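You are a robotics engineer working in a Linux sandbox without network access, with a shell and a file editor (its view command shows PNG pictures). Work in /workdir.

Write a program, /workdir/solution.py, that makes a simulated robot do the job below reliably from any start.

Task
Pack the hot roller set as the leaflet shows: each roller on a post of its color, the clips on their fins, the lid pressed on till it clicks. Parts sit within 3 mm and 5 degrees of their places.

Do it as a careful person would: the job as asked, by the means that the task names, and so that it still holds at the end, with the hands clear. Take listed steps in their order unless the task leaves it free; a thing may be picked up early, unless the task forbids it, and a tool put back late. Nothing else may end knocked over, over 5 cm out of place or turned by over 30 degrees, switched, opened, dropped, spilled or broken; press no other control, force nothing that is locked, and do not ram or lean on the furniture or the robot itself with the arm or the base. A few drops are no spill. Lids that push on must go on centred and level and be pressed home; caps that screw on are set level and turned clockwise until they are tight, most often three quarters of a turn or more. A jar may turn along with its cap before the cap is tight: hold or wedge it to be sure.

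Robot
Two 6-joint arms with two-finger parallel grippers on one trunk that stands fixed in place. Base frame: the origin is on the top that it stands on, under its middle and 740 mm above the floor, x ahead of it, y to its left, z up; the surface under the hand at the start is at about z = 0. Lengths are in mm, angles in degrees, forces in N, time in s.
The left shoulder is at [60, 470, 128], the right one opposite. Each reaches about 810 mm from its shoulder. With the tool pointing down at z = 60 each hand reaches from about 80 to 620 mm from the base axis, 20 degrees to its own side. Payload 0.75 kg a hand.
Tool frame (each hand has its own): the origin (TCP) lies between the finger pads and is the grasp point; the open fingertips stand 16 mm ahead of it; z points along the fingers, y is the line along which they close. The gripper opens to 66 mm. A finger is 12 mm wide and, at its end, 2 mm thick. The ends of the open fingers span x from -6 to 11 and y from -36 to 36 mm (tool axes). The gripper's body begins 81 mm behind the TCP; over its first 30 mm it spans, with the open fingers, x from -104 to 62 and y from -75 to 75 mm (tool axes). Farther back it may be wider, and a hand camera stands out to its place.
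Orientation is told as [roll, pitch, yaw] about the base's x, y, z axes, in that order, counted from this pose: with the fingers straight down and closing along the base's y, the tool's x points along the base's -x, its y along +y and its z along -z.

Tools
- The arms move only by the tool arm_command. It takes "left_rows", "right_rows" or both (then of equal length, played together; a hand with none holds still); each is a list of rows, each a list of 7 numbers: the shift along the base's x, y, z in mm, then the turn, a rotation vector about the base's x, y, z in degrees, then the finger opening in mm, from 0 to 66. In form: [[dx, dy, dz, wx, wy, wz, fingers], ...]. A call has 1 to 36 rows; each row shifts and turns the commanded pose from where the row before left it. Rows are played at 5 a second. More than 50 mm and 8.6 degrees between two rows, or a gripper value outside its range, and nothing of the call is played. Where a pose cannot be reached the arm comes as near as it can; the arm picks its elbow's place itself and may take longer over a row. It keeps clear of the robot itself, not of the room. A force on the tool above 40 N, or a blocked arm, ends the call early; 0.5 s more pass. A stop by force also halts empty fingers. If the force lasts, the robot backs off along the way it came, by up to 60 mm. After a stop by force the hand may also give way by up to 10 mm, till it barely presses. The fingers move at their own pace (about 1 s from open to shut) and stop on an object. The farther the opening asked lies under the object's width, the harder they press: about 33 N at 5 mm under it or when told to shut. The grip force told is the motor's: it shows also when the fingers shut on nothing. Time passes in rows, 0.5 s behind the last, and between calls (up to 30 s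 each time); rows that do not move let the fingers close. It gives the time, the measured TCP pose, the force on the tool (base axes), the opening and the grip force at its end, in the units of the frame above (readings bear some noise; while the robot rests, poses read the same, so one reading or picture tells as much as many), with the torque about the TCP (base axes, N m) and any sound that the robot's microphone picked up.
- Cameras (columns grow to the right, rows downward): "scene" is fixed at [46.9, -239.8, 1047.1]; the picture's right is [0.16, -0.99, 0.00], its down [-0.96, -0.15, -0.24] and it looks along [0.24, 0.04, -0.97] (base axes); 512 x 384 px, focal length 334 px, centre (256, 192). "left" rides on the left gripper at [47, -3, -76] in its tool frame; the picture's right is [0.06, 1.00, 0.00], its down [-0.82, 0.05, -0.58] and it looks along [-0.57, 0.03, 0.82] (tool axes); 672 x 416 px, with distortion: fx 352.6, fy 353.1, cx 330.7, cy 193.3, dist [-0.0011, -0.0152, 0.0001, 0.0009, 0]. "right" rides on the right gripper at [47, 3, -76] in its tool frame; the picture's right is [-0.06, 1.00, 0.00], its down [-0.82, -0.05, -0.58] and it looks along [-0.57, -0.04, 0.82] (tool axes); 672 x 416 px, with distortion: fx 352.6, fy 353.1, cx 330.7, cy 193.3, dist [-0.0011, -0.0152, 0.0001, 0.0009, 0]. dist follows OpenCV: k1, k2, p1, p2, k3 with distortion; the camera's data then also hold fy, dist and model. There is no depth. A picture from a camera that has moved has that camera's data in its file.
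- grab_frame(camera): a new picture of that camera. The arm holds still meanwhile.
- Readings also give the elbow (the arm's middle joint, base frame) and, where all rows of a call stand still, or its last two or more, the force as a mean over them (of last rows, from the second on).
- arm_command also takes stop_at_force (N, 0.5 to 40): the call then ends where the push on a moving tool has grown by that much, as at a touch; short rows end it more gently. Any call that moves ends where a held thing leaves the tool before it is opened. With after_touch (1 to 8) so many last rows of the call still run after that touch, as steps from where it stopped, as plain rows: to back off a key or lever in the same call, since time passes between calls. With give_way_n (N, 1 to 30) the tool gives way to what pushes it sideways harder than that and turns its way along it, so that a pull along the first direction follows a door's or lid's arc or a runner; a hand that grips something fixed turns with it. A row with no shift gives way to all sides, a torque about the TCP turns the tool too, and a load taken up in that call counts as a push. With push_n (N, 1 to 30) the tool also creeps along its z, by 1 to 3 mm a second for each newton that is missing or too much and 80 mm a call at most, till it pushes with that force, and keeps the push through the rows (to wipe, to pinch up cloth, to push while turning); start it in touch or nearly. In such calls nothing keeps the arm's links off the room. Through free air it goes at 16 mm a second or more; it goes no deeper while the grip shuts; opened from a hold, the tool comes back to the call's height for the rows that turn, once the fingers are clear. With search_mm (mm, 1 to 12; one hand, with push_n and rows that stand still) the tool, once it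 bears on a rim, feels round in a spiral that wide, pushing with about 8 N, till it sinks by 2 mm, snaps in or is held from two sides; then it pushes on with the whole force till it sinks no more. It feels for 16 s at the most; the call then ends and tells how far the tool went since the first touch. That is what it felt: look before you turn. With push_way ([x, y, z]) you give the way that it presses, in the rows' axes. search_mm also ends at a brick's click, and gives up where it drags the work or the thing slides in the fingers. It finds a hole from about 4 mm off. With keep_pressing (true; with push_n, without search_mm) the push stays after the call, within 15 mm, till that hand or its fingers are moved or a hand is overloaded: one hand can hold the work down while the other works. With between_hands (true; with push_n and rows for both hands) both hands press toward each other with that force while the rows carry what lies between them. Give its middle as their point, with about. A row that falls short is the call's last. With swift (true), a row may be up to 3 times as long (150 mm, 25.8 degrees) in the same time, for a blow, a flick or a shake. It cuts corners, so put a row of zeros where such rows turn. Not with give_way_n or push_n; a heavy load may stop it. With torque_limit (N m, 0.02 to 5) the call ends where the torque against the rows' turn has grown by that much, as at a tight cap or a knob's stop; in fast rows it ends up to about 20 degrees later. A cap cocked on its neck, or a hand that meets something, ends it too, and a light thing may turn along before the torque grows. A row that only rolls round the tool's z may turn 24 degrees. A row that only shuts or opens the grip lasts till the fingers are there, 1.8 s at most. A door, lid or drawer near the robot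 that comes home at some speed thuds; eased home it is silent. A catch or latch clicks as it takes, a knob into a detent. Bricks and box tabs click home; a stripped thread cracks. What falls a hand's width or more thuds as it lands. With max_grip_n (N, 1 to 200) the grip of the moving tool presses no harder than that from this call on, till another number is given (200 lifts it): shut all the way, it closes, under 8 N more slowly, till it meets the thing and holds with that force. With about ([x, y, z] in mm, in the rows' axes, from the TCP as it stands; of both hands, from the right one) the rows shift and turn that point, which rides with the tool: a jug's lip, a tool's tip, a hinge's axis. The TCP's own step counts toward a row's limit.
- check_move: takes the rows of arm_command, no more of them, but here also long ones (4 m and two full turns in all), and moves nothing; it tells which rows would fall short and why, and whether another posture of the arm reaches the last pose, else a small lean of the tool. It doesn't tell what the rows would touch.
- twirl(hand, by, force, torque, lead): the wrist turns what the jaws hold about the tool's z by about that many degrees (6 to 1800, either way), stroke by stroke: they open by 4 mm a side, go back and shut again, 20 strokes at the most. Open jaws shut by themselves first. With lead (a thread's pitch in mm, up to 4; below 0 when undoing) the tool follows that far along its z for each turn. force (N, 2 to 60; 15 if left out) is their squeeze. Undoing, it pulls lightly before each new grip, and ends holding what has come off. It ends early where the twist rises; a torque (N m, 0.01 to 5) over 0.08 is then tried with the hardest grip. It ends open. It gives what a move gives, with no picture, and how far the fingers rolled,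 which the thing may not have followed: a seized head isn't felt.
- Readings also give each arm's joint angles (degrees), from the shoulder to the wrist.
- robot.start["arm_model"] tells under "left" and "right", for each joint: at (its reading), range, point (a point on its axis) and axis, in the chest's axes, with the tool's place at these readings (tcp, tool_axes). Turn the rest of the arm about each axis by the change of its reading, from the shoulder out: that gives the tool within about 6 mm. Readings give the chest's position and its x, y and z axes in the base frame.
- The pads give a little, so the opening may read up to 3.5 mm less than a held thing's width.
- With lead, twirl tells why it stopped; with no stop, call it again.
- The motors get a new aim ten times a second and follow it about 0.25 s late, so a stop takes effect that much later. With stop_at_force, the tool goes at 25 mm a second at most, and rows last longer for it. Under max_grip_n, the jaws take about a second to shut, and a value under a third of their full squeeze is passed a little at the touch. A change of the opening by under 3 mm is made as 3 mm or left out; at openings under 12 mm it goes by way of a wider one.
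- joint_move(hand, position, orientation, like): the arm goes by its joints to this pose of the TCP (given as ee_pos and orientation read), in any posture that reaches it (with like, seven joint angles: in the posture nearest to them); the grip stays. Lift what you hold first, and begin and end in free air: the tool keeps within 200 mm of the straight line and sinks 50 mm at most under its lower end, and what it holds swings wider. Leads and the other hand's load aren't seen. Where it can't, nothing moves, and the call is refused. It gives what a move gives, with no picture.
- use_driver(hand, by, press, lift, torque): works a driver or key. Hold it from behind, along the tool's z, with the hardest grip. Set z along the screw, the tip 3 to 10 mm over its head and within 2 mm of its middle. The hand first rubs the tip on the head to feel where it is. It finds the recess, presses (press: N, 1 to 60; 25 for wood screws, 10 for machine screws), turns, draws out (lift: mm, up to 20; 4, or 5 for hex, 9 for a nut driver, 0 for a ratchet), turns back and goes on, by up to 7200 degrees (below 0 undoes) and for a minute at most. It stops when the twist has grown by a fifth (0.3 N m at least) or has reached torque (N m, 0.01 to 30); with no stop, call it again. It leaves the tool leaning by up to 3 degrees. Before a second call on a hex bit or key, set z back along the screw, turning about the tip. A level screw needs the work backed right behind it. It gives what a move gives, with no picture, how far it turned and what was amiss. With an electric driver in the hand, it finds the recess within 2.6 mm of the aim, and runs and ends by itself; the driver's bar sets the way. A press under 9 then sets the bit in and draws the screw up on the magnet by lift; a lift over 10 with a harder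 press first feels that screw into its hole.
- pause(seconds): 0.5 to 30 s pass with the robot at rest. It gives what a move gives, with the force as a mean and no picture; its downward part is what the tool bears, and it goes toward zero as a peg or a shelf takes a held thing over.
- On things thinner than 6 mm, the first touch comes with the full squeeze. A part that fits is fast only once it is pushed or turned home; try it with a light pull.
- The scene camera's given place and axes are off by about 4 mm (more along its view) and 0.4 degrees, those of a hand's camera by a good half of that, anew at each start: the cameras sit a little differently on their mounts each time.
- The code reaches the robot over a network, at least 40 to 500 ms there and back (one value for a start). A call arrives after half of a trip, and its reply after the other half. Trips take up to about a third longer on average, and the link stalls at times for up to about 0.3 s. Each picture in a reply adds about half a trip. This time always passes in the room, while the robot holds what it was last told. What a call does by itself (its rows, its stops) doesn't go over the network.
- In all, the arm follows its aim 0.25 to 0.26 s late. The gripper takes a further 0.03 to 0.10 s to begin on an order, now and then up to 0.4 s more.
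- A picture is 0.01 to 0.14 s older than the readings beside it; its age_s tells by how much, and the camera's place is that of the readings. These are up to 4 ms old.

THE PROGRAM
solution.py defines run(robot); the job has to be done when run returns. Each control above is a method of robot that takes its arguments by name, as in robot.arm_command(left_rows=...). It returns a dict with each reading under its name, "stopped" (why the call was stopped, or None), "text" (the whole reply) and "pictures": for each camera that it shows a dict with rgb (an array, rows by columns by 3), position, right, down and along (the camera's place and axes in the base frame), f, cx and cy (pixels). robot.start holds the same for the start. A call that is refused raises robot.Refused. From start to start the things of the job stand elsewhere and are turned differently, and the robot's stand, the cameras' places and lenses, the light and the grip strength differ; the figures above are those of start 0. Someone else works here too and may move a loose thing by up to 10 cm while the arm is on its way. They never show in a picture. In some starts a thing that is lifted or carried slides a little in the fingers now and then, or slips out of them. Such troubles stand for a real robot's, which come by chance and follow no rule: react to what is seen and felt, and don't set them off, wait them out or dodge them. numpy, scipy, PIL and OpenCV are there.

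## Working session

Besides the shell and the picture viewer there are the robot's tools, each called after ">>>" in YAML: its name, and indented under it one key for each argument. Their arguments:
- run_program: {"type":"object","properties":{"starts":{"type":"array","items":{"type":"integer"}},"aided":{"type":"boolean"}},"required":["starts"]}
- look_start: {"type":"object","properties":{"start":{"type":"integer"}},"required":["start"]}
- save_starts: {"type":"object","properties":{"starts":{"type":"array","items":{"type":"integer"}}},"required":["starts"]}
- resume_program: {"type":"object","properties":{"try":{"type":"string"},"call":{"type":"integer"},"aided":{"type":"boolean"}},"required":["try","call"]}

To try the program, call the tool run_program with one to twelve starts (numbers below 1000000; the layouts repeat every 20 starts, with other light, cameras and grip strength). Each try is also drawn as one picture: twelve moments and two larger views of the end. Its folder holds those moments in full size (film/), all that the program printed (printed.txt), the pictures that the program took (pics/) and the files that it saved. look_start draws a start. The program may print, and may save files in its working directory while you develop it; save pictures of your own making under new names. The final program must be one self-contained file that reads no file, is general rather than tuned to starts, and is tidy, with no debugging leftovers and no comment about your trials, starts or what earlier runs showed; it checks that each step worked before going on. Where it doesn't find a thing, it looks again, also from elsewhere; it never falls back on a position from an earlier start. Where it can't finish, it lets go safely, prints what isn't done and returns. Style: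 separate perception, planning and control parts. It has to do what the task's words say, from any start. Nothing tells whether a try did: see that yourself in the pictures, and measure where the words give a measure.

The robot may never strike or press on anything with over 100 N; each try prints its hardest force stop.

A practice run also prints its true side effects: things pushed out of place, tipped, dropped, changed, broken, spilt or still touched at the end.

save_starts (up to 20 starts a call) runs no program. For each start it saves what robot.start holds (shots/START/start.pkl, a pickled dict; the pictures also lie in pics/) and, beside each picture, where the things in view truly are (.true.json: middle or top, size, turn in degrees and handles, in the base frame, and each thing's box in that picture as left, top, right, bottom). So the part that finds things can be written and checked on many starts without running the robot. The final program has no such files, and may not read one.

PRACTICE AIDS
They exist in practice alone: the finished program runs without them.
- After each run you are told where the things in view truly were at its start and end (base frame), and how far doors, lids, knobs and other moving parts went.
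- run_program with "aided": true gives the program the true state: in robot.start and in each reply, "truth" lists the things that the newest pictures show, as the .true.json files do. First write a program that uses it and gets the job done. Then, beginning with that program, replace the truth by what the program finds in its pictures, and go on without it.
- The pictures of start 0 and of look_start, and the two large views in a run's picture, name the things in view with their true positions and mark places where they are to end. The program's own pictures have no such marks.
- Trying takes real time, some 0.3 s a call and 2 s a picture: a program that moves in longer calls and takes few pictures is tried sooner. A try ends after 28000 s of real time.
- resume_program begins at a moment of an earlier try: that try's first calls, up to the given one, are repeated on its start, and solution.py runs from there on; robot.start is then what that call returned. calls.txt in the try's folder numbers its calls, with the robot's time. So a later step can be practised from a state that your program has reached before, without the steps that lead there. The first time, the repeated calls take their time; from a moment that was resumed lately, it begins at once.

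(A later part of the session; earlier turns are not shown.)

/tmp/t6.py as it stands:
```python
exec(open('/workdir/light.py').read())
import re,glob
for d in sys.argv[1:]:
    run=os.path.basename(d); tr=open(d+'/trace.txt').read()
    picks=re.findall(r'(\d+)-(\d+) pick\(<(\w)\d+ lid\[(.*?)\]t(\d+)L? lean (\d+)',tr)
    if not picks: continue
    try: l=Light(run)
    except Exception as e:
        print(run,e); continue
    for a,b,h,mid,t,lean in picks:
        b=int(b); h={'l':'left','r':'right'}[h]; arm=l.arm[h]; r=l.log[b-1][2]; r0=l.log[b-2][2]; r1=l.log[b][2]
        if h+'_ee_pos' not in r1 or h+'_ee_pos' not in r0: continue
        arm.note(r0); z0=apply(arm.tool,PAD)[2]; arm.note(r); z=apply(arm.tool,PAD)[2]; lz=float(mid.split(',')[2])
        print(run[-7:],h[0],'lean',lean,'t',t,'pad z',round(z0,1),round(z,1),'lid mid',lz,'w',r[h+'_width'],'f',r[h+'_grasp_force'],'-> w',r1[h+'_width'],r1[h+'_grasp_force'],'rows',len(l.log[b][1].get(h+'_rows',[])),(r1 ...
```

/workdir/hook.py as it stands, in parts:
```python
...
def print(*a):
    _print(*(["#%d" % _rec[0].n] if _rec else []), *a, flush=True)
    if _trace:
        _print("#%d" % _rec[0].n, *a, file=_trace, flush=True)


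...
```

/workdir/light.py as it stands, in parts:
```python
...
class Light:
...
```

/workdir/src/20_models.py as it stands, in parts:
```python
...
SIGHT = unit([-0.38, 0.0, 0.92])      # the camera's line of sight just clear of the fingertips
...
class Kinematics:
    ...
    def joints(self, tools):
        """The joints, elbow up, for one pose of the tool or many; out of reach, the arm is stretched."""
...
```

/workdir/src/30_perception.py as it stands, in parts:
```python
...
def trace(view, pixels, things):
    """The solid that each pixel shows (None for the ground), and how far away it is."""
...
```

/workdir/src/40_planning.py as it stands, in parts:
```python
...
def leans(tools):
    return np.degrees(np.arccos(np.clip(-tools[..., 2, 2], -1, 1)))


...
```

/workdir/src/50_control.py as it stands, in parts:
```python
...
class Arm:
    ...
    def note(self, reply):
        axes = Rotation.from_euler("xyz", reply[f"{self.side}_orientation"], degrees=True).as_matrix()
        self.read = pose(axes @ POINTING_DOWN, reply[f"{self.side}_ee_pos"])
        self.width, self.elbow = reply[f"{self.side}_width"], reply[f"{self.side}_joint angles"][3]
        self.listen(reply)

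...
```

```bash
cd /workdir && cat runs/026_start269/printed.txt; wc -l runs/026_start269/calls.txt; ls runs/026_start269/pics | grep png | tail -50 | tr '\n' ' '; python3 /tmp/t6.py runs/021_* runs/022_* runs/020_* runs/019_* 2>&1 | tail -60
```

```text
lid: the lid slipped out of the hand
lid: the lid slipped out of the hand
lid: the left arm was not able to get there
lid: the lid is no longer where it was
The set is packed and shut.
438 runs/026_start269/calls.txt
281_right.png 286_right.png 293_right.png 295_right.png 297_right.png 300_right.png 306_right.png 310_right.png 320_right.png 322_right.png 324_right.png 326_right.png 333_right.png 337_right.png 344_right.png 346_right.png 348_right.png 351_right.png 357_right.png 361_right.png 370_right.png 372_right.png 374_right.png 376_right.png 378_right.png 381_left.png 383_left.png 385_left.png 395_left.png 397_left.png 399_left.png 401_left.png 411_left.png 413_left.png 415_left.png 417_left.png 423_left.png 428_left.png 438_left.png 449_left.png 452_left.png 459_left.png 461_left.png 463_left.png 465_left.png 467_left.png 469_left.png 471_left.png 477_left.png 481_left.png tart229 l lean 45 t 1 pad z 107.6 106.7 lid mid 59.0 w 15.6 f 33.3 -> w 15.6 33.0 rows 7  
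tart230 l lean 25 t 0 pad z 108.1 107.7 lid mid 60.0 w 15.5 f 32.8 -> w 15.5 32.6 rows 8  
tart231 l lean 20 t 1 pad z 108.6 107.3 lid mid 60.0 w 15.7 f 32.7 -> w 15.7 32.6 rows 9  
tart232 l lean 45 t 0 pad z 107.0 106.7 lid mid 60.0 w 15.6 f 33.5 -> w 15.6 33.4 rows 7  
tart233 l lean 25 t 1 pad z 108.8 107.7 lid mid 61.0 w 15.5 f 33.1 -> w 15.5 32.9 rows 9  
tart234 l lean 15 t 1 pad z 108.3 107.5 lid mid 60.0 w 15.7 f 32.5 -> w 15.7 32.8 rows 10  
tart235 l lean 35 t 1 pad z 107.1 106.3 lid mid 59.0 w 15.6 f 27.2 -> w 15.6 26.9 rows 20  
tart236 l lean 30 t 1 pad z 107.8 106.6 lid mid 61.0 w 15.6 f 26.7 -> w 15.6 26.9 rows 16  
tart238 l lean 40 t 1 pad z 107.2 106.2 lid mid 60.0 w 15.7 f 22.9 -> w 15.7 23.3 rows 19  
tart239 l lean 30 t 0 pad z 108.3 108.6 lid mid 59.0 w 15.6 f 27.2 -> w 15.6 26.8 rows 7  
tart244 l lean 20 t 0 pad z 108.6 107.1 lid mid 60.0 w 15.7 f 33.2 -> w 15.7 32.5 rows 8  
tart252 l lean 45 t 0 pad z 107.6 108.3 lid mid 60.0 w 15.6 f 29.4 -> w 15.6 28.7 rows 7  
tart255 l lean 35 t 1 pad z 106.3 105.4 lid mid 60.0 w 15.6 f 29.2 -> w 15.6 28.8 rows 20  
tart258 l lean 40 t 1 pad z 107.2 107.2 lid mid 60.0 w 15.6 f 33.3 -> w 15.6 33.6 rows 19  
tart181 l lean 35 t 1 pad z 106.7 106.3 lid mid 59.0 w 15.7 f 29.9 -> w 15.7 30.0 rows 22  
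tart182 l lean 20 t 0 pad z 109.2 108.7 lid mid 62.0 w 15.6 f 32.2 -> w 15.6 33.2 rows 9  
tart183 l lean 35 t 1 pad z 108.5 107.6 lid mid 59.0 w 15.6 f 33.2 -> w 15.6 32.4 rows 22  
tart185 l lean 30 t 1 pad z 107.8 107.2 lid mid 59.0 w 15.5 f 33.1 -> w 15.5 33.2 rows 26  
tart186 l lean 35 t 1 pad z 108.8 108.3 lid mid 60.0 w 15.7 f 27.6 -> w 15.7 27.9 rows 18  
tart187 l lean 40 t 1 pad z 107.7 107.2 lid mid 60.0 w 15.7 f 32.7 -> w 15.7 33.3 rows 11  
tart188 l lean 10 t 0 pad z 109.7 109.4 lid mid 61.0 w 15.6 f 32.5 -> w 15.6 32.9 rows 11  
tart191 l lean 20 t 1 pad z 109.1 108.5 lid mid 61.0 w 15.7 f 32.8 -> w 15.7 33.3 rows 9  
tart193 l lean 30 t 0 pad z 108.0 107.3 lid mid 60.0 w 15.7 f 27.4 -> w 15.7 27.3 rows 8  
tart194 l lean 15 t 1 pad z 107.5 106.9 lid mid 61.0 w 15.7 f 33.0 -> w 9.0 0.0 rows 10  
tart194 l lean 11 t 30 pad z 147.7 147.2 lid mid 106.0 w 15.7 f 33.2 -> w 15.7 33.2 rows 29  
tart196 l lean 30 t 1 pad z 108.8 108.1 lid mid 61.0 w 15.5 f 32.9 -> w 15.5 32.7 rows 16  
tart199 l lean 30 t 0 pad z 107.9 106.7 lid mid 59.0 w 15.7 f 20.3 -> w 15.7 19.9 rows 7  
tart161 l lean 35 t 1 pad z 106.8 104.9 lid mid 59.0 w 15.7 f 31.4 -> w 35.7 0.1 rows 22  
tart161 l lean 35 t 0 pad z 108.0 107.1 lid mid 59.0 w 15.7 f 30.8 -> w 35.7 0.1 rows 10  
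tart161 l lean 35 t 0 pad z 107.8 107.2 lid mid 59.0 w 15.7 f 30.9 -> w 15.7 30.9 rows 6  
tart162 l lean 20 t 0 pad z 109.4 109.1 lid mid 61.0 w 15.6 f 30.3 -> w 35.6 0.1 rows 7  
tart162 l lean 20 t 0 pad z 109.4 108.4 lid mid 61.0 w 15.6 f 29.4 -> w 35.6 0.0 rows 10  
tart162 l lean 10 t 31 pad z 148.4 146.8 lid mid 108.0 w 15.6 f 30.2 -> w 15.6 30.0 rows 30  
tart164 l lean 20 t 0 pad z 107.8 106.9 lid mid 60.0 w 15.7 f 32.7 -> w 35.7 0.1 rows 11  
tart164 l lean 8 t 20 pad z 142.1 141.7 lid mid 98.0 w 15.7 f 33.4 -> w 35.7 0.1 rows 29  
tart168 l lean 10 t 0 pad z 108.7 108.0 lid mid 61.0 w 15.7 f 32.8 -> w 35.6 0.1 rows 9  
tart169 l lean 45 t 1 pad z 107.2 106.2 lid mid 59.0 w 15.6 f 33.2 -> w 35.5 0.1 rows 6  
tart169 l lean 45 t 1 pad z 105.4 105.5 lid mid 59.0 w 15.6 f 33.4 -> w 35.5 0.0 rows 10  
tart169 l lean 45 t 1 pad z 108.8 107.6 lid mid 59.0 w 15.6 f 33.1 -> w 15.6 33.7 rows 6  
tart170 l lean 25 t 0 pad z 106.6 106.4 lid mid 60.0 w 15.7 f 32.8 -> w 35.5 0.1 rows 8  
tart170 l lean 25 t 0 pad z 107.4 106.0 lid mid 60.0 w 15.7 f 33.2 -> w 0.0 26.4 rows 11 stopped in row 6 (left 
tart170 l lean 25 t 0 pad z 106.3 105.8 lid mid 60.0 w 15.7 f 32.8 -> w 15.7 33.2 rows 7  
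tart171 l lean 20 t 1 pad z 109.1 107.5 lid mid 61.0 w 15.7 f 21.5 -> w 35.8 0.0 rows 11  
tart171 l lean 25 t 8 pad z 138.6 137.0 lid mid 91.0 w 15.7 f 21.3 -> w 35.8 0.0 rows 6  
tart171 l lean 25 t 8 pad z 138.3 137.5 lid mid 91.0 w 15.7 f 20.7 -> w 15.7 20.9 rows 6  
tart172 l lean 45 t 0 pad z 107.8 106.2 lid mid 60.0 w 15.6 f 32.7 -> w 35.7 0.0 rows 9  
tart172 l lean 45 t 1 pad z 107.3 105.9 lid mid 60.0 w 15.6 f 33.2 -> w 35.7 0.1 rows 7  
tart172 l lean 45 t 1 pad z 107.6 107.2 lid mid 60.0 w 15.6 f 32.7 -> w 15.6 32.4 rows 6  
tart175 l lean 35 t 1 pad z 108.3 107.9 lid mid 60.0 w 15.6 f 24.0 -> w 35.6 0.1 rows 24  
tart175 l lean 35 t 0 pad z 108.1 107.4 lid mid 60.0 w 15.6 f 23.8 -> w 35.6 0.1 rows 9  
tart175 l lean 35 t 0 pad z 108.2 106.6 lid mid 60.0 w 15.6 f 23.5 -> w 15.6 23.6 rows 6  
tart177 l lean 20 t 1 pad z 107.9 106.8 lid mid 60.0 w 15.6 f 33.3 -> w 35.6 0.0 rows 21  
tart177 l lean 10 t 31 pad z 145.5 145.2 lid mid 106.0 w 15.6 f 32.8 -> w 35.6 0.1 rows 33  
tart177 l lean 33 t 18 pad z 140.0 139.5 lid mid 93.0 w 15.6 f 33.1 -> w 15.6 32.7 rows 8  
tart178 l lean 40 t 0 pad z 106.6 106.0 lid mid 60.0 w 15.7 f 33.3 -> w 35.7 0.1 rows 18  
tart178 l lean 40 t 0 pad z 108.8 109.1 lid mid 61.0 w 15.7 f 32.9 -> w 35.7 0.1 rows 6  
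tart178 l lean 40 t 0 pad z 109.3 109.1 lid mid 61.0 w 15.7 f 33.6 -> w 15.7 32.9 rows 7  
tart180 l lean 35 t 1 pad z 108.4 107.0 lid mid 61.0 w 15.6 f 32.7 -> w 35.6 0.0 rows 22  
tart180 l lean 40 t 0 pad z 107.7 107.2 lid mid 60.0 w 15.6 f 32.8 -> w 35.6 0.0 rows 7  
tart180 l lean 40 t 0 pad z 108.1 107.6 lid mid 61.0 w 15.6 f 32.9 -> w 15.6 32.9 rows 6  
```

View /workdir/runs/026_start269/film.png

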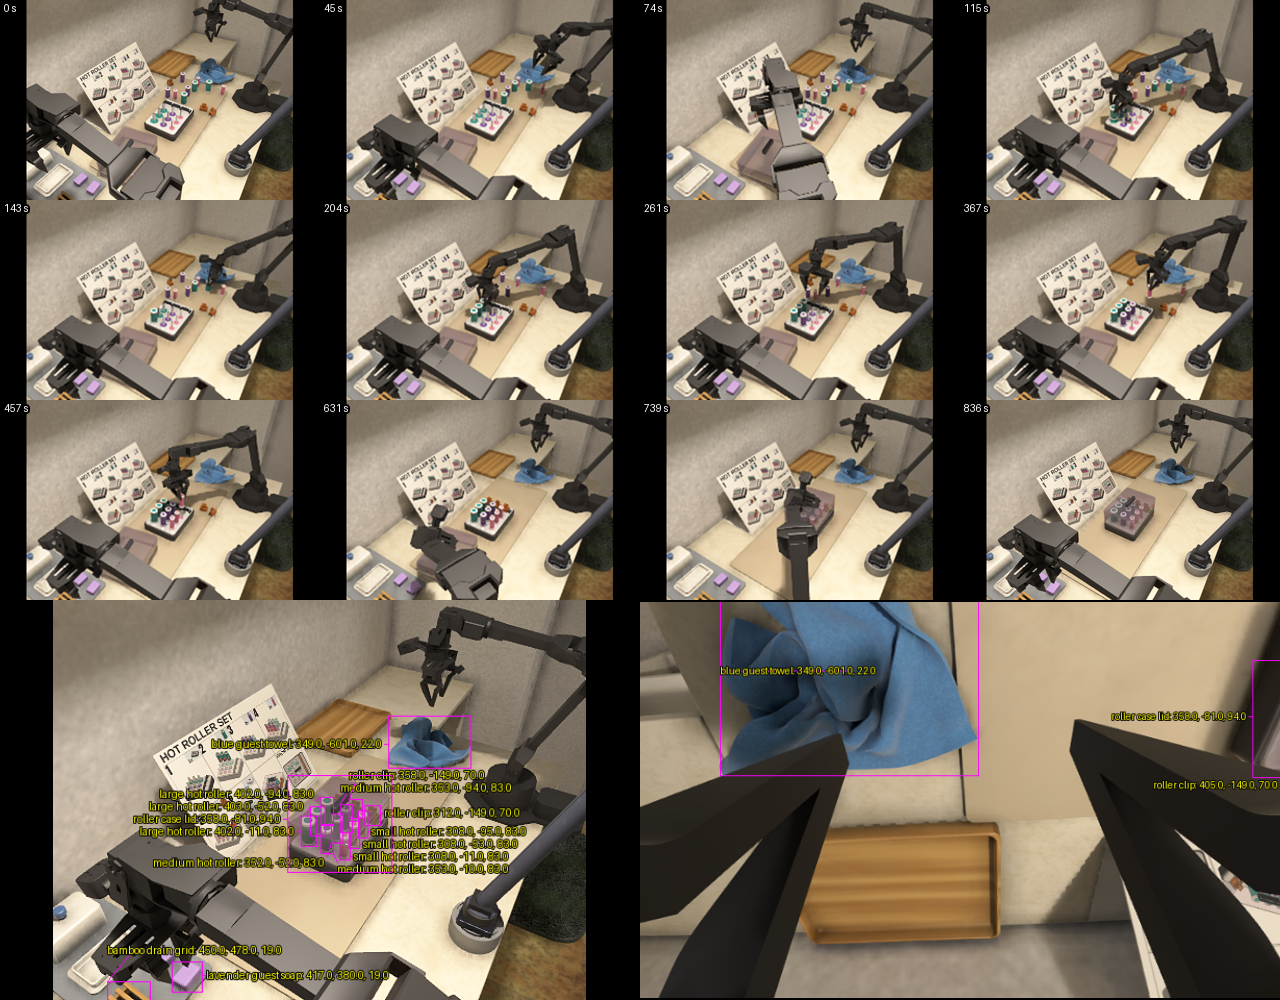

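```bash
cd /workdir && python3 -c "
from PIL import Image, ImageDraw
ns='385 395 401 411 417 423 428 438 449 452 459 471 477 481'.split()
W=Image.new('RGB',(448*3,278*5))
for i,n in enumerate(ns):
    im=Image.open('runs/026_start269/pics/%s_left.png'%n).resize((448,278)); ImageDraw.Draw(im).text((4,4),n,fill='yellow'); W.paste(im,((i%3)*448,(i//3)*278))
W.save('/tmp/m269.png')"; sed -n '335,440p' runs/026_start269/calls.txt | awk '{printf "%s:%s:%s  ",$1,$2,substr($4,1,4)}'; cat runs/026_start269/pics/423_left.json | head -c 700
```

```text
335:622.2:arm_  336:622.5:grab  337:626.3:arm_  338:626.6:grab  339:629.3:arm_  340:629.7:grab  341:631.0:arm_  342:633.6:arm_  343:635.3:arm_  344:637.0:arm_  345:638.8:arm_  346:640.7:arm_  347:642.1:arm_  348:645.3:arm_  349:645.6:grab  350:647.6:arm_  351:648.0:grab  352:651.7:arm_  353:652.1:grab  354:654.8:arm_  355:655.3:grab  356:656.6:arm_  357:658.9:arm_  358:660.6:arm_  359:662.4:arm_  360:664.3:arm_  361:666.2:arm_  362:667.7:arm_  363:670.6:arm_  364:671.0:grab  365:673.0:arm_  366:673.3:grab  367:676.9:arm_  368:677.3:grab  369:679.9:arm_  370:680.3:grab  371:681.7:arm_  372:684.0:arm_  373:685.7:arm_  374:687.8:arm_  375:690.1:arm_  376:690.5:grab  377:694.8:arm_  378:696.1:arm_  379:700.3:arm_  380:700.7:grab  381:704.1:arm_  382:706.1:arm_  383:707.5:arm_  384:711.2:arm_  385:714.8:arm_  386:720.1:arm_  387:721.6:arm_  388:723.5:arm_  389:727.1:arm_  390:727.5:grab  391:732.1:arm_  392:734.1:arm_  393:738.5:arm_  394:742.8:arm_  395:747.8:arm_  396:749.2:arm_  397:751.4:arm_  398:753.3:arm_  399:757.8:arm_  400:758.1:grab  401:763.1:arm_  402:764.8:arm_  403:765.3:grab  404:768.8:arm_  405:770.8:arm_  406:772.4:arm_  407:774.3:arm_  408:778.4:arm_  409:778.7:grab  410:780.5:arm_  411:780.9:grab  412:782.9:arm_  413:783.3:grab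  414:785.7:arm_  415:786.1:grab  416:788.4:arm_  417:788.7:grab  418:793.4:arm_  419:793.8:grab  420:796.1:arm_  421:796.5:grab  422:797.9:arm_  423:800.2:arm_  424:802.0:arm_  425:803.7:arm_  426:806.6:arm_  427:807.0:grab  428:811.2:arm_  429:812.5:arm_  430:817.3:arm_  431:817.6:grab  432:821.6:arm_  433:823.1:arm_  434:827.0:arm_  435:828.5:arm_  436:830.2:arm_  437:834.5:arm_  438:835.5:arm_  {"position": [354.5, 245.9, 276.0], "right": [0.9959, 0.0653, -0.0623], "down": [0.0707, -0.1365, 0.9881], "along": [0.0561, -0.9885, -0.1405], "f": 352.6, "cx": 330.7, "cy": 193.3, "fy": 353.1, "dist": [-0.0011, -0.0152, 0.0001, 0.0009, 0], "model": "radial", "age_s": 0.031}
```

View /tmp/m269.png

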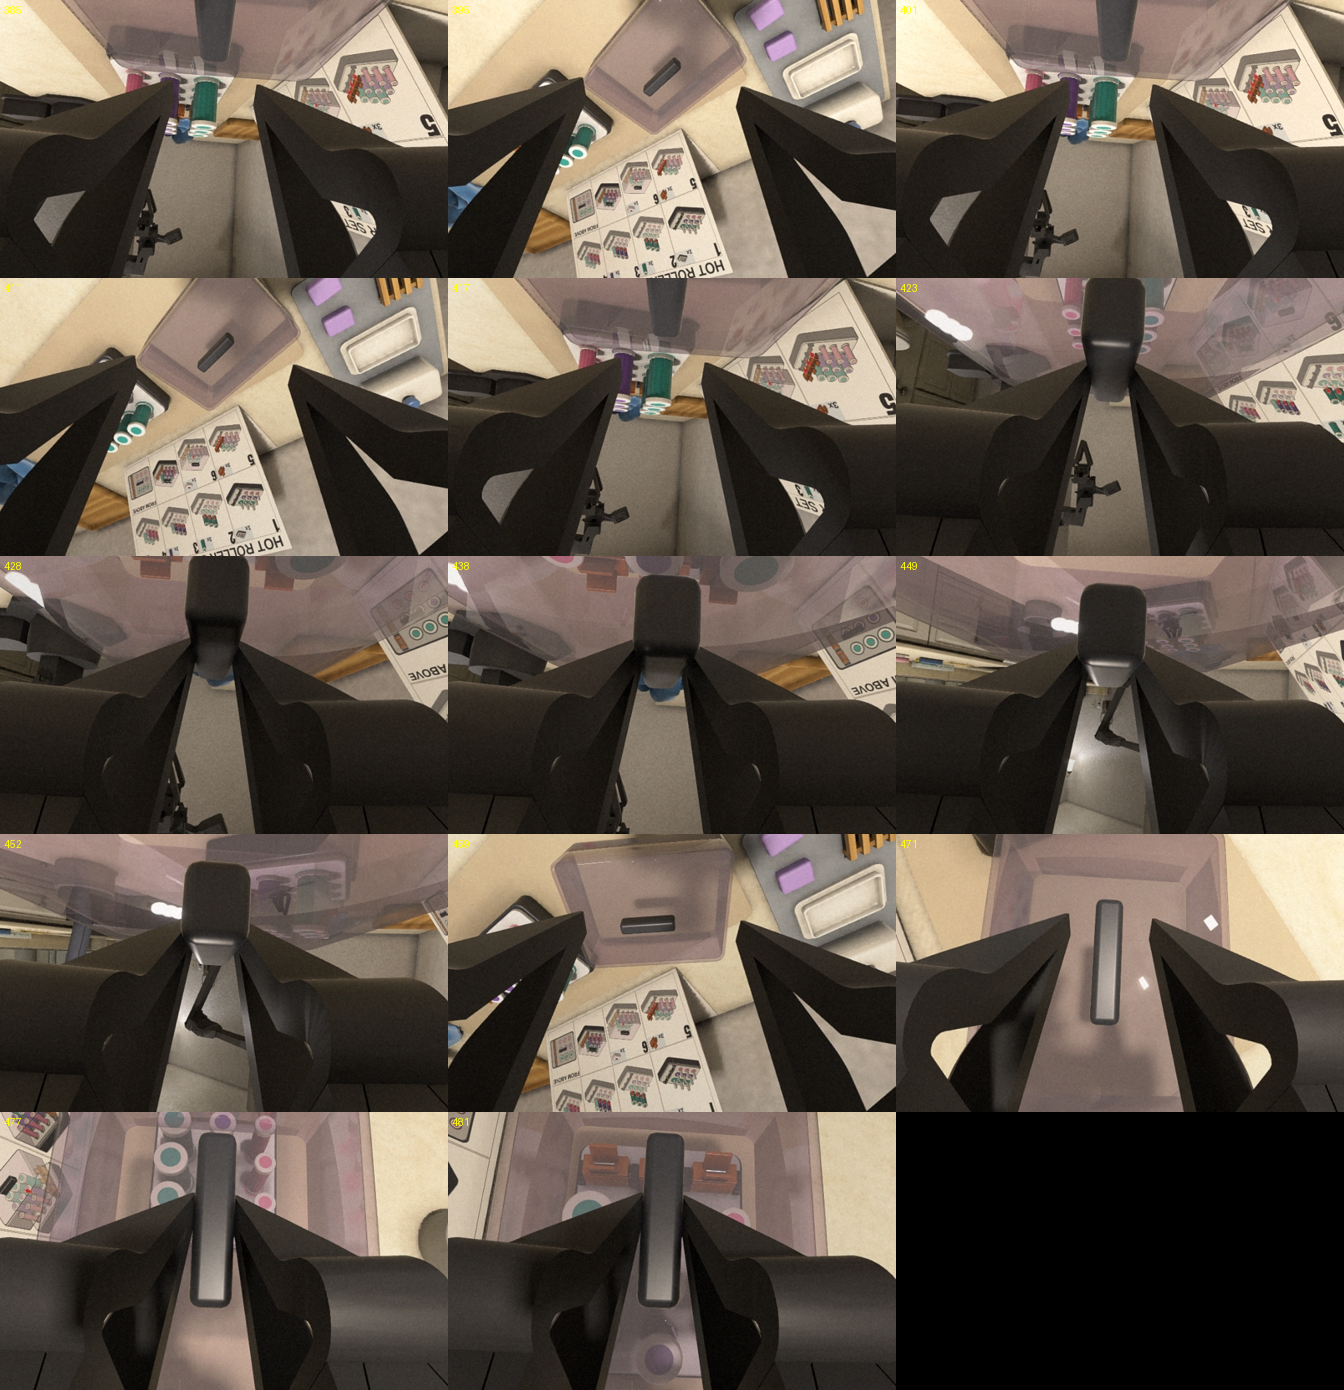

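```bash
cd /workdir && cat light.py; tail -22 runs/022_start232/trace.txt | cut -c1-220; cat hook.py | head -80; cat /tmp/pl2.py; cat /tmp/mk.py; cat dev_push.py
```

```text
"""Light(run): the calibrated pictures and the calls of a try, without replaying it all"""
exec(open('/workdir/dev.py').read())
import os
class End(BaseException): pass
class Light:
    def __init__(s,run):
        s.run=run; s.start,s.log=load_log(run); s.C={}
        class R: start=s.start; Refused=End
        s.job=Job(R()); s.arm={a.side:a for a in s.job.arms}; f=f'/tmp/l_{run}.pkl'; m=f'/workdir/runs/{run}/meta.pkl'; s.meta=[]
        if os.path.exists(m):
            fh=open(m,'rb')
            while True:
                try: s.meta.append(pickle.load(fh))
                except Exception: break
            d=s.meta[-1]; cal,s.case=d['cal'],[x for x in s.meta if x['calibrated']][0]['case'] if d['calibrated'] else d['case']
        else:
            if not os.path.exists(f): s.calibrate(f)
            cal,s.case=pickle.load(open(f,'rb'))
        for h,(v,b) in cal.items(): s.arm[h].calibration.values=v; s.arm[h].balance=b
    def calibrate(s,f):
        G={}; exec(compile(open(f'/workdir/runs/{s.run}/solution.py').read(),'sol','exec'),G); k=[0]
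        class Fake:
            start=s.start; Refused=End
            def __getattr__(_,name):
                def call(**a):
                    n,args,r=s.log[k[0]]; k[0]+=1; assert n==name
                    return dict(r,pictures={c:dict(p,rgb=cv2.imdecode(p['rgb'],1)) for c,p in r['pictures'].items()})
                return call
        j=G['Job'](Fake())
        try: j.find_case(); j.calibrate()
        except Exception as e: print(e)
        pickle.dump(({a.side:(a.calibration.values,a.balance) for a in j.arms},j.scene.case.pose),open(f,'wb'))
    def looks(s,a=0,b=9999): return [k+1 for k,e in enumerate(s.log) if e[0]=='grab_frame' and a<=k+1<=b]
    def view(s,k):
        if k not in s.C:
            n,a,r=s.log[k-1]; arm=s.arm[a['camera']]; arm.note([e[2] for e in s.log[:k] if e[0]!='grab_frame' and 'refused' not in e[2]][-1])
            arm.robot.grab_frame=lambda camera:dict(r,pictures={c:dict(p,rgb=cv2.imdecode(p['rgb'],1)) for c,p in r['pictures'].items()})
            s.C[k]=v=arm.look(); v.k=k; v.tool=arm.tool; v.side=arm.side
        return s.C[k]
    def scene(s,filled=0,k=None):
        sc=s.job.scene=Scene(s.job.shoulders,s.case.copy()); sc.filled=SLOTS[:filled] if isinstance(filled,int) else [SLOTS[i] for i in filled]
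        if k:
            d=[x for x in s.meta if x['k']<=k][-1]; sc.case.pose=d['case'].copy(); sc.loose=[Thing(shape_named(n),p.copy(),l) for n,p,l in d['loose']]; sc.filled=[x for x in SLOTS+[LID_SLOT] if x.name in d['filled']]
        return sc
    def calls(s,a,b):
        for k in range(a,b+1):
            n,args,r=s.log[k-1]
            if n=='grab_frame': print(k,'look',args['camera']); continue
            h='left' if 'left_rows' in args or args.get('hand')=='left' else 'right'; arm=s.arm[h]
            if 'refused' in r: print(k,r); continue
            arm.note(r); print(k,h[0],len(args.get(h+'_rows',[])),'tcp',arm.tool[:3,3].round(),'lean',round(float(leans(arm.tool))),'q',arm.kinematics.joints(arm.read).round().astype(int),'w',r[h+'_width'],(r['stopped'] or '')[:50],[f'{x}: {r[x]}'[:150] for x in r if 'reach' in x])
    def show(s,ks,things=(),scale=.5,cols=4):
        ims=[]
        for k in ks:
            im=np.ascontiguousarray(overlay(s.view(k),list(things))[::-1,::-1,::-1]); im=cv2.resize(im,None,fx=scale,fy=scale,interpolation=cv2.INTER_AREA); cv2.putText(im,str(k),(5,18),0,.55,(0,255,0),2); ims.append(im)
        if cols: grid(ims,cols)
        return ims
def told(sc): return [(t.shape.name,t.middle.round().astype(int).tolist(),round(t.tilt),round(heading(t.pose[:3,2]))) + (('L',) if t.studied else ()) for t in sc.loose],{s.name:np.round(h).astype(int).tolist() for s,h in sc.hints.items() if h}
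279-285 pick(<r2 clip[270,-411,31]t1 lean 1>0 w22 SLOT>) 
288-294 seat(right clip 2 [411,-149,53]) 
296-298 check([clip 2] right) 
285-298 insert(right clip 2 [412,-149,53]) 
298-298 choose(clip 3) <r3 clip[184,-302,24]t18 lean 5>13 w22 SLOT>
300-300 update(clip [v])  | lid[405,199,61]t0 clip[185,-302,19]t15 h{}
302-302 update(clip [v,v])  | lid[405,199,61]t0 clip[183,-305,25]t17 h{}
298-302 inspect(<r3 clip[184,-302,24]t18 lean 5>13 w22 SLOT> clip 3) <r3 clip[183,-305,26]t19 lean 5>13 w22 SLOT>
302-308 pick(<r3 clip[183,-305,26]t19 lean 5>13 w22 SLOT>) 
311-317 seat(right clip 3 [315,-149,53]) 
319-321 check([clip 3] right) 
308-321 insert(right clip 3 [314,-148,53]) 
321-323 check([12] right 0) 
323-323 choose(lid) <l10 lid[405,199,61]t0 lean 45>45 w15 SLOT>
326-326 update(lid [v])  | lid[405,199,61]t0 h{}
328-328 update(lid [v,v])  | lid[405,198,59]t0 h{}
323-328 inspect(<l10 lid[405,199,61]t0 lean 45>45 w15 SLOT> lid) <l11 lid[405,198,59]t0 lean 45>45 w15 SLOT>
328-334 pick(<l11 lid[406,197,60]t0 lean 45>45 w15 SLOT>) 
337-345 seat(left lid [363,-82,44]) 
334-347 insert(left lid [364,-79,44]) 
#349 The set is packed and shut.
#349 t 553.1 cpu 54


# ---- development hook (not part of the final program) ----
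import pickle, time, traceback


class Recorder:
    def __init__(self, robot):
        self.robot, self.start, self.n, self.Refused, self.t = robot, robot.start, 0, robot.Refused, 0.0
        self.file = open("log.pkl", "wb")
        self.keep(robot.start)

    def keep(self, entry):
        pickle.dump(entry, self.file)
        self.file.flush()

    def __getattr__(self, name):
        def call(**args):
            self.n += 1
            try:
                reply = getattr(self.robot, name)(**args)
            except self.robot.Refused as e:
                self.keep((name, args, {"refused": str(e)}))
                raise
            kept = dict(reply)
            kept["pictures"] = {c: dict(p, rgb=cv2.imencode(".png", p["rgb"])[1]) for c, p in reply.get("pictures", {}).items()}
            self.keep((name, args, kept))
            self.t = reply.get("time", self.t)
            if name == "grab_frame" and _job and _job[0].scene:
                j = _job[0]
                pickle.dump(dict(k=self.n, cal={a.side: (a.calibration.values, a.balance) for a in j.arms},
                                 calibrated=bool(j.right.calibration.values.any()), case=j.scene.case.pose,
                                 loose=[(t.shape.name, t.pose, t.studied) for t in j.scene.loose],
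                                 hints={s.name: list(v) for s, v in j.scene.hints.items()},
                                 loads={a.side: a.load and (a.load.shape.name, a.load.pose) for a in j.arms},
                                 filled=[s.name for s in j.scene.filled]), _meta)
                _meta.flush()
            return reply
        return call


_run, _print, _rec, _job, _meta, _trace = run, print, [], [], None, None


def _told(x):
    if isinstance(x, Transfer):
        return f"<{x.arm.side[0]}{x.cost:.0f} {_told(x.thing)} lean {leans(x.thing.pose @ x.grip):.0f}>{leans(x.goal @ x.grip):.0f} w{x.width:.0f} " + ("SLOT>" if x.slot else f"to {_told(Thing(x.thing.shape, x.goal))}>")
    if isinstance(x, Thing):
        return f"{x.shape.name.split()[0]}{x.middle.round().astype(int).tolist()}t{x.tilt:.0f}{'L' * x.studied}".replace(" ", "")
    if isinstance(x, np.ndarray):
        return str((x[:3, 3] if x.shape == (4, 4) else x).round().astype(int).tolist()).replace(" ", "")
    if isinstance(x, (list, tuple)):
        return f"[{len(x)}]" if len(x) > 3 else "[" + ",".join(map(_told, x)) + "]"
    if isinstance(x, float):
        return f"{x:.1f}"
    return getattr(x, "name", None) or getattr(x, "side", None) or ("v" if isinstance(x, View) else str(x))


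def _traced(owner, name):
    inner = getattr(owner, name)

    def outer(me, *a, **k):
        if isinstance(me, Job) and not _job:
            _job.append(me)
        n, out = _rec[0].n, None
        try:
            out = inner(me, *a, **k)
            return out
        except Setback as e:
            out = f"!{e}"
            raise
        finally:
            extra = " | " + " ".join(map(_told, _job[0].scene.loose)) + " h" + str({s.name[:4]: [_told(p) for p in v] for s, v in _job[0].scene.hints.items() if v}) if name in ("update", "survey") and _job[0].scene else ""
            _print(f"{n}-{_rec[0].n} {name}({' '.join(map(_told, a))}) {'' if out is None else _told(out)}{extra}", file=_trace, flush=True)
    setattr(owner, name, outer)


def print(*a):
    _print(*(["#%d" % _rec[0].n] if _rec else []), *a, flush=True)
    if _trace:
exec(open('/workdir/dev.py').read())
import time
class R: pass
Y0={**{n:-30 for n in(0,1,3,6,7,9,15,18)},9:-80,12:-80,**{n:20 for n in(5,10,13,16,19)},**{n:70 for n in(2,4,11,14,17)},8:120}
for spec in sys.argv[1:]:
    n,y,*x=map(int,spec.split(':')); x=x[0] if x else 358
    r=R(); r.start=pickle.load(open(f'/workdir/shots/{n}/start.pkl','rb')); job=Job(r)
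    sc=job.scene=Scene(job.shoulders,pose(place=[x,y,51.4])); sc.loose=truth_things(n); out=[]; t0=time.time()
    for t in sc.loose: t.pose=shifted(t.pose,[x-358,y-Y0[n],0])
    for slot in SLOTS+[LID_SLOT]:
        o=''
        for _ in range(4):
            p=cheapest(*(plan_step(t,slot,sc,job.arms) for t in sc.loose_of(slot.shape)))
            if not p: o+='NONE'+str([t.middle.round().tolist() for t in sc.loose_of(slot.shape)]); break
            q=p.arm.kinematics.joints(p.arm.kinematics.drawn_in(lifted(p.goal@p.grip,Thing(p.thing.shape,inverse(p.grip)))))
            o+=f"{p.arm.side[0]}{p.cost:.0f}/{leans(p.goal@p.grip):.0f}/{q[2]:.0f} "; sc.loose.remove(p.thing)
            if p.slot: sc.filled.append(slot); break
            sc.loose.append(Thing(p.thing.shape,p.goal))
        out.append(o.strip())
    print(spec,' | '.join(out),round(time.time()-t0),flush=True)
exec(open('/workdir/light.py').read())
K=int(sys.argv[2]); l=Light(sys.argv[1]); d=[x for x in l.meta if x['k']<=K][-1]
state=dict(cal={h:(v.tolist(),b.tolist()) for h,(v,b) in d['cal'].items()},case=d['case'].tolist(),lid=[p.tolist() for n,p,s in d['loose'] if n=='lid'][0],
  model={k:{a:np.array(b).tolist() for a,b in v.items()} for k,v in l.start['arm_model'].items()},chest=list(map(float,l.start['chest position'])),mount={a.side:a.mount.tolist() for a in l.job.arms},
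  reads={k:np.array(v).tolist() for k,v in [e[2] for e in l.log[:K] if e[0]=='arm_command'][-1].items() if k.startswith(('left_','right_'))})
open('/workdir/dev_push.py','w').write('''

STATE = %r


def DEV(robot):
    """drag the packed case 50 mm to the right, then put on the lid"""
    pictures = {side: robot.grab_frame(camera=side)["pictures"][side] for side in ("left", "right")}
    robot.start = dict(STATE["reads"], arm_model={k: {a: np.array(b) for a, b in v.items()} for k, v in STATE["model"].items()}, pictures=pictures, **{"chest position": STATE["chest"]})
    job = Job(robot); _job.append(job)
    for arm in job.arms:
        arm.calibration.values, arm.balance = map(np.array, STATE["cal"][arm.side]); arm.mount = np.array(STATE["mount"][arm.side])
    sc = job.scene = Scene(job.shoulders, np.array(STATE["case"])); sc.filled = list(SLOTS); sc.loose = [Thing(LID, np.array(STATE["lid"]))]
    arm = job.left; job.active = job.right; job.use(arm)
    tool = pose(tool_axes(-90, 20), apply(sc.case.pose, [0, 122, 0]) + [0, 0, -12])
    tool = pose(tool_axes(-90, 12), apply(sc.case.pose, [-5.7, 108, 50]))
    job.travel(arm, lifted(tool), 0); arm.go(tool, shift=10); arm.go(tool)
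    arm.follow([shifted(tool, [0, -78, 0])], 4, 2)
    arm.follow([shifted(arm.tool, [0, 12, 0]), shifted(arm.tool, [0, 12, 70])], 8, 2)
    sc.case.pose = shifted(sc.case.pose, [0, -50, 0]); job.refind_case(arm); print("case", sc.case.middle.round())
    sc.bench.pose[1, 3] = sc.case.pose[1, 3]
    job.fill(LID_SLOT); job.finish()
''' % state)


STATE = {'cal': {'left': ([-1.3724587741786252, 0.16963077806095847, -0.3313076572089486, 3.2720900746561354, -2.4018209033519264, 0.6756808051893655, 0.1822241509601496, 0.08643341437968573, -0.07797349747124145, 0.024262303148216417, 0.00908567801173983, 0.9665132233554055, -0.21044566004731535, 0.47225825809802313], [1.0351877286790236, 0.9906065711312668, 0.9733548532696569]), 'right': ([-0.8823618271366871, 0.32753244922929176, -0.5303450820722336, 1.5468820863239727, -0.14783314404611284, -0.9399705431567353, -0.238023054135898, 0.0764465073041857, -0.2630432179817338, 0.14330942628065396, 0.0732411916062294, 0.4434424578427446, 0.6607788429269497, -4.364415378945927], [1.0778406244846255, 0.9860375018089548, 0.9362310205628058])}, 'case': [[0.9999460893468521, 0.010377687873420097, -0.000349276880591599, 363.61708727083357], [-0.010378043563672373, 0.9999456136602455, -0.0010324405191013217, -78.08945506553763], [0.0003385435392454045, 0.0010360096702411615, 0.9999994060359412, 52.421717582156965], [0.0, 0.0, 0.0, 1.0]], 'lid': [[0.9965286773981882, -0.08313557992525059, 0.004366975327386978, 404.7563782972391], [0.08312073756761698, 0.996533417395246, 0.0034772116368765532, 200.4032230567265], [-0.0046409168526362335, -0.0031021549033781867, 0.9999844191414796, 9.71500054680125], [0.0, 0.0, 0.0, 1.0]], 'model': {'left': {'at': [0.11, -3.69, 0.0, 87.71, -0.12, 96.68, 0.14], 'range': [[-175.0, 175.0], [-104.0, 70.0], [0.0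, 0.0], [2.0, 178.0], [-175.0, 175.0], [-105.0, 126.0], [-175.0, 175.0]], 'point': [[60.0, 470.0, -48.0], [60.0, 470.0, 0.0], [60.0, 470.0, 0.0], [100.1, 469.9, 303.2], [299.0, 469.5, 324.1], [398.5, 469.3, 334.5], [397.2, 469.5, 229.8]], 'axis': [[0.0, 0.0, -1.0], [0.002, 1.0, 0.0], [0.0, 0.0, 0.0], [0.002, 1.0, 0.0], [-0.9946, 0.002, -0.1042], [0.0018, 1.0, 0.0021], [0.0121, -0.0021, 0.9999]], 'slides': [False, False, False, False, False, False, False], 'tcp': [396.1, 469.7, 134.8], 'tool_axes': [[-0.9999, -0.0015, 0.0113], [-0.0015, 1.0, 0.0021], [-0.0113, 0.0021, -0.9999]]}, 'right': {'at': [15.81, -16.99, 0.0, 100.29, -0.08, 97.22, 15.66], 'range': [[-175.0, 175.0], [-104.0, 70.0], [0.0, 0.0], [2.0, 178.0], [-175.0, 175.0], [-105.0, 126.0], [-175.0, 175.0]], 'point': [[60.0, -470.0, -48.0], [60.0, -470.0, 0.0], [60.0, -470.0, 0.0], [30.5, -478.4, 304.3], [221.6, -424.3, 327.7], [317.1, -397.2, 339.3], [316.3, -397.6, 234.6]], 'axis': [[0.0, 0.0, 1.0], [-0.2724, 0.9622, 0.0], [0.0, 0.0, 0.0], [-0.2724, 0.9622, 0.0], [0.9556, 0.2705, 0.1166], [-0.2722, 0.9622, -0.0015], [-0.0084, -0.0039, -1.0]], 'slides': [False, False, False, False, False, False, False], 'tcp': [315.5, -398.0, 139.6], 'tool_axes': [[-1.0, -0.0016, 0.0076], [-0.0016, 1.0, -0.0039], [-0.0076, -0.0039, -1.0]]}}, 'chest': [-0.1, 0.0, 128.1], 'mount': {'left': [[0.06045564627567461, -0.8175042314257867, -0.5727407322989378, 46.806701966342985], [0.9981704093724045, 0.05007318762457731, 0.03388967002553473, -2.0863404194258806], [0.0009740055011442273, -0.5737416731265449, 0.8190357402648777, -76.41779789216781], [0.0, 0.0, 0.0, 1.0]], 'right': [[-0.059160662957007386, -0.817329885017875, -0.5731246592279511, 46.826060947417716], [0.9982464139487192, -0.04727211006519533, -0.03562926674107962, 2.5159346683957438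], [0.0020280525166564882, -0.574227486860958, 0.818693276103046, -75.88418866202022], [0.0, 0.0, 0.0, 1.0]]}, 'reads': {'left_ee_pos': [291.2, 465.6, 260.5], 'left_orientation': [-3.0, 1.9, 1.5], 'left_ft_force': [-0.2, -0.5, -0.8], 'left_moment': [0.04, 0.04, -0.04], 'left_width': 66.0, 'left_grasp_force': 0.0, 'left_joint angles': [-1.5, -22.6, 0.0, 106.5, 3.1, 98.1, 0.4], 'left_elbow': [-0.1, 468.0, 428.1], 'right_ee_pos': [346.1, -169.9, 224.8], 'right_orientation': [-0.6, -13.5, 82.8], 'right_ft_force': [-2.0, -2.9, -1.8], 'right_moment': [0.07, -0.04, 0.02], 'right_width': 65.6, 'right_grasp_force': 0.0, 'right_joint angles': [42.4, 3.3, 0.0, 87.7, 8.4, 78.4, -41.3], 'right_elbow': [117.1, -418.0, 423.9]}}


def DEV(robot):
    """drag the packed case 50 mm to the right, then put on the lid"""
    pictures = {side: robot.grab_frame(camera=side)["pictures"][side] for side in ("left", "right")}
    robot.start = dict(STATE["reads"], arm_model={k: {a: np.array(b) for a, b in v.items()} for k, v in STATE["model"].items()}, pictures=pictures, **{"chest position": STATE["chest"]})
    job = Job(robot); _job.append(job)
    for arm in job.arms:
        arm.calibration.values, arm.balance = map(np.array, STATE["cal"][arm.side]); arm.mount = np.array(STATE["mount"][arm.side])
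    sc = job.scene = Scene(job.shoulders, np.array(STATE["case"])); sc.filled = list(SLOTS); sc.loose = [Thing(LID, np.array(STATE["lid"]))]
    arm = job.left; job.active = job.right; job.use(arm)
    tool = pose(tool_axes(-90, 20), apply(sc.case.pose, [0, 122, 0]) + [0, 0, -12])
    tool = pose(tool_axes(-90, 12), apply(sc.case.pose, [-5.7, 108, 50]))
    job.travel(arm, lifted(tool), 0); arm.go(tool, shift=10); arm.go(tool)
    arm.follow([shifted(tool, [0, -78, 0])], 4, 2)
    arm.follow([shifted(arm.tool, [0, 12, 0]), shifted(arm.tool, [0, 12, 70])], 8, 2)
    sc.case.pose = shifted(sc.case.pose, [0, -50, 0]); job.refind_case(arm); print("case", sc.case.middle.round())
    sc.bench.pose[1, 3] = sc.case.pose[1, 3]
    job.fill(LID_SLOT); job.finish()
```

```bash
cd /workdir && sed -n '/^class Kinematics/,/^class Calibration/p' src/10_geometry.py; python3 - <<'E'
import pickle,glob
f=sorted(glob.glob('/workdir/shots/*/start.pkl'))[0]
s=pickle.load(open(f,'rb'))
print([j['range'] for j in s['arm_model']['left']['joints']] if 'joints' in s['arm_model']['left'] else s['arm_model']['left'])
E
```

```text
{'at': [63.3, 39.31, 0.0, 28.87, 0.01, 112.72, 63.18], 'range': [[-175.0, 175.0], [-104.0, 70.0], [0.0, 0.0], [2.0, 178.0], [-175.0, 175.0], [-105.0, 126.0], [-175.0, 175.0]], 'point': [[60.0, 470.0, -48.0], [60.0, 470.0, 0.0], [60.0, 470.0, 0.0], [166.1, 259.1, 194.4], [249.5, 93.2, 268.8], [291.3, 10.3, 306.0], [290.5, 11.7, 201.2]], 'axis': [[0.0, 0.0, -1.0], [0.8933, 0.4494, 0.0], [0.0, 0.0, 0.0], [0.8933, 0.4494, 0.0], [-0.4172, 0.8293, -0.3718], [0.8934, 0.4493, -0.0001], [0.0071, -0.014, 0.9999]], 'slides': [False, False, False, False, False, False, False], 'tcp': [289.9, 13.1, 106.2], 'tool_axes': [[-1.0, 0.0012, 0.0063], [0.0013, 0.9999, 0.014], [-0.0063, 0.014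, -0.9999]]}
```

```bash
cd /workdir && grep -n "class Kinematics" -A75 src/*.py | grep -n -A22 "def strain" | cut -d- -f3- ; cat > /tmp/t7.py <<'E'
exec(open('/workdir/light.py').read())
import re
for d in sys.argv[1:]:
    run=os.path.basename(d)
    if not os.path.exists(d+'/trace.txt'): continue
    tr=open(d+'/trace.txt').read()
    seats=re.findall(r'(\d+)-(\d+) seat\((\w+) lid \[(.*?)\]\)(.*)',tr)
    if not seats: continue
    try: l=Light(run)
    except Exception as e: print(run,e); continue
    for a,b,h,g,rest in seats:
        a=int(a);b=int(b); arm=l.arm[h]
        looks=[k for k in range(a+1,b+1) if l.log[k-1][0]=='grab_frame']
        pre=l.log[looks[0]-2][2]; arm.note(pre); t=arm.tool; sight=np.degrees(np.arccos(-(t[:3,:3]@SIGHT)[2]))
        q=arm.kinematics.joints(arm.read).round().astype(int)
        last=[e for e in l.log[a:b] if e[0]=='arm_command']
        fs=[e[1].get('stop_at_force') for e in last]
        arm.note(last[-1][2]); t2=arm.tool
        print(run[:3],run[-3:],h[0],'y',g.split(',')[1],'lean',round(float(leans(t))),'sight',round(sight),'q',q,'tries',len(looks),'forces',[f for f in fs if f and f!=9],'endlean',round(float(leans(t2))),rest[:40])
E
python3 /tmp/t7.py runs/019_* runs/020_* runs/021_* runs/022_* 2>&1 | sort -k7 -n
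```

```text
    def strain(self, tools):
258-        """How awkward each pose is for the arm; infinite where it is out of reach."""
259-        joints = self.joints(tools)
260-        _, _, elbow, roll, bend, twist = np.moveaxis(joints, -1, 0)
261-        gap = self.mast_gap(joints)
262-        excess = ((58 - elbow) / 9, (elbow - 135) / 20, (30 - bend) / 15, (bend - 105) / 9, (100 - gap) / 15)
263-        cost = (np.maximum(excess, 0) ** 2).sum(0) + (roll / 35) ** 2 + (twist / 80) ** 2
264-        return np.where(((self.LOW < joints) & (joints < self.HIGH)).all(-1) & (gap > 75), cost, np.inf)
265-
266-    def drawn_in(self, tool):
267-        """The pose moved toward the shoulder as far as it takes for the arm not to be stretched."""
268-        inward = unit((self.shoulder - tool[:3, 3]) * [1, 1, 0])
269-        tools = np.array([shifted(tool, step * inward) for step in range(0, 200, 4)])
270-        joints = self.joints(tools)
271-        return tools[np.argmax((joints[:, 2] > self.LOW[2]) & (joints[:, 4] < self.HIGH[4]))]
020 188 l y 120 lean 11 sight 33 q [-47  25  70  -6  76  49] tries 1 forces [24] endlean 11  
021 228 l y 119 lean 12 sight 34 q [-47  25  71  -7  75  49] tries 1 forces [24] endlean 11  
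022 234 l y 75 lean 17 sight 39 q [-50  29  66 -11  70  41] tries 1 forces [24] endlean 17  
019 171 l y 68 lean 19 sight 42 q [-50  29  66 -10  70  46] tries 1 forces [24] endlean 19  
020 194 l y 76 lean 20 sight 42 q [-49  27  70 -14  65  44] tries 1 forces [24] endlean 20  
020 191 l y 68 lean 21 sight 44 q [-49  28  68 -12  68  47] tries 1 forces [24] endlean 23  
021 222 l y 68 lean 21 sight 44 q [-49  28  69 -12  67  47] tries 1 forces [24] endlean 23  
022 244 l y 67 lean 21 sight 43 q [-47  30  66 -15  71  46] tries 1 forces [24, 28] endlean 24  
019 162 l y 67 lean 22 sight 44 q [-50  28  68 -11  67  47] tries 1 forces [24] endlean 21  
019 177 l y 74 lean 22 sight 45 q [-47  27  71 -19  65  48] tries 1 forces [24] endlean 23  
020 182 l y 68 lean 22 sight 44 q [-50  28  69 -11  66  47] tries 1 forces [24] endlean 23  
021 231 l y 67 lean 22 sight 44 q [-49  28  68 -12  68  48] tries 1 forces [24] endlean 23  
021 230 l y 27 lean 25 sight 48 q [-51  32  63 -20  62  46] tries 1 forces [24] endlean 26  
019 170 l y 27 lean 26 sight 48 q [-51  32  64 -20  61  47] tries 1 forces [24] endlean 26  
022 233 l y 22 lean 26 sight 48 q [-51  34  61 -17  64  39] tries 1 forces [24] endlean 27  
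022 236 l y 20 lean 29 sight 52 q [-50  32  65 -21  60  47] tries 1 forces [24] endlean 32  
020 193 l y 23 lean 30 sight 53 q [-51  31  67 -21  57  42] tries 1 forces [24] endlean 32  
020 199 l y 18 lean 30 sight 52 q [-48  32  64 -24  64  45] tries 1 forces [24] endlean 32  
022 239 l y 17 lean 30 sight 53 q [-48  32  64 -24  63  45] tries 1 forces [24] endlean 32  
020 185 l y 22 lean 31 sight 54 q [-50  31  66 -22  59  47] tries 1 forces [24] endlean 32  
020 196 l y 19 lean 31 sight 53 q [-49  31  67 -23  59  49] tries 1 forces [24] endlean 31  
021 225 l y 21 lean 31 sight 53 q [-50  31  66 -22  59  47] tries 1 forces [24] endlean 33  
019 175 l y -30 lean 34 sight 57 q [-54  38  57 -20  56  42] tries 1 forces [24] endlean 37  
019 161 l y -23 lean 35 sight 58 q [-52  37  58 -25  58  43] tries 1 forces [24] endlean 37  
020 181 l y -25 lean 35 sight 57 q [-52  38  57 -25  59  43] tries 2 forces [24, 28, 32, 24] endlean 39  
020 183 l y -29 lean 35 sight 58 q [-54  38  57 -22  56  44] tries 1 forces [24] endlean 37  
020 186 l y -32 lean 35 sight 57 q [-53  38  57 -23  58  44] tries 1 forces [24] endlean 37  
021 220 l y -30 lean 35 sight 57 q [-53  39  56 -22  59  47] tries 1 forces [24] endlean 36  
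021 221 l y -23 lean 35 sight 57 q [-52  37  57 -25  59  43] tries 1 forces [24] endlean 38  
021 223 l y -29 lean 35 sight 57 q [-54  38  57 -22  56  44] tries 1 forces [24] endlean 37  
022 235 l y -30 lean 35 sight 58 q [-54  38  57 -22  57  43] tries 1 forces [24] endlean 37  
022 255 l y -30 lean 35 sight 57 q [-54  38  58 -21  56  43] tries 1 forces [24] endlean 37  
019 178 l y -30 lean 40 sight 62 q [-52  36  62 -27  52  50] tries 4 forces [24, 28, 32, 24, 28, 32, 24, 28, 32, 24] endlean 49  
019 180 l y -31 lean 40 sight 62 q [-53  37  61 -27  52  52] tries 2 forces [24, 28, 32, 24] endlean 46  
020 187 l y -34 lean 40 sight 62 q [-53  36  62 -26  50  50] tries 1 forces [24, 28, 32] endlean 43  
021 226 l y -34 lean 40 sight 62 q [-52  37  61 -29  53  49] tries 1 forces [24] endlean 42  
021 227 l y -35 lean 40 sight 62 q [-54  36  62 -26  50  50] tries 1 forces [24] endlean 40  
022 238 l y -28 lean 40 sight 62 q [-53  37  61 -27  53  50] tries 1 forces [24] endlean 40  
022 258 l y -29 lean 40 sight 62 q [-53  37  61 -26  53  49] tries 1 forces [24] endlean 41  
019 172 l y -81 lean 43 sight 66 q [-53  45  49 -33  56  47] tries 1 forces [24] endlean 45  
022 232 l y -82 lean 44 sight 66 q [-52  45  50 -35  55  48] tries 1 forces [24] endlean 46  
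022 252 l y -81 lean 44 sight 66 q [-53  44  51 -35  54  48] tries 1 forces [24] endlean 43  
019 169 l y -79 lean 45 sight 67 q [-53  42  53 -36  50  49] tries 1 forces [24] endlean 47  
021 229 l y -78 lean 45 sight 67 q [-53  42  53 -36  51  49] tries 4 forces [24, 28, 32, 24, 28, 32, 24, 28, 32, 24] endlean 57  
```

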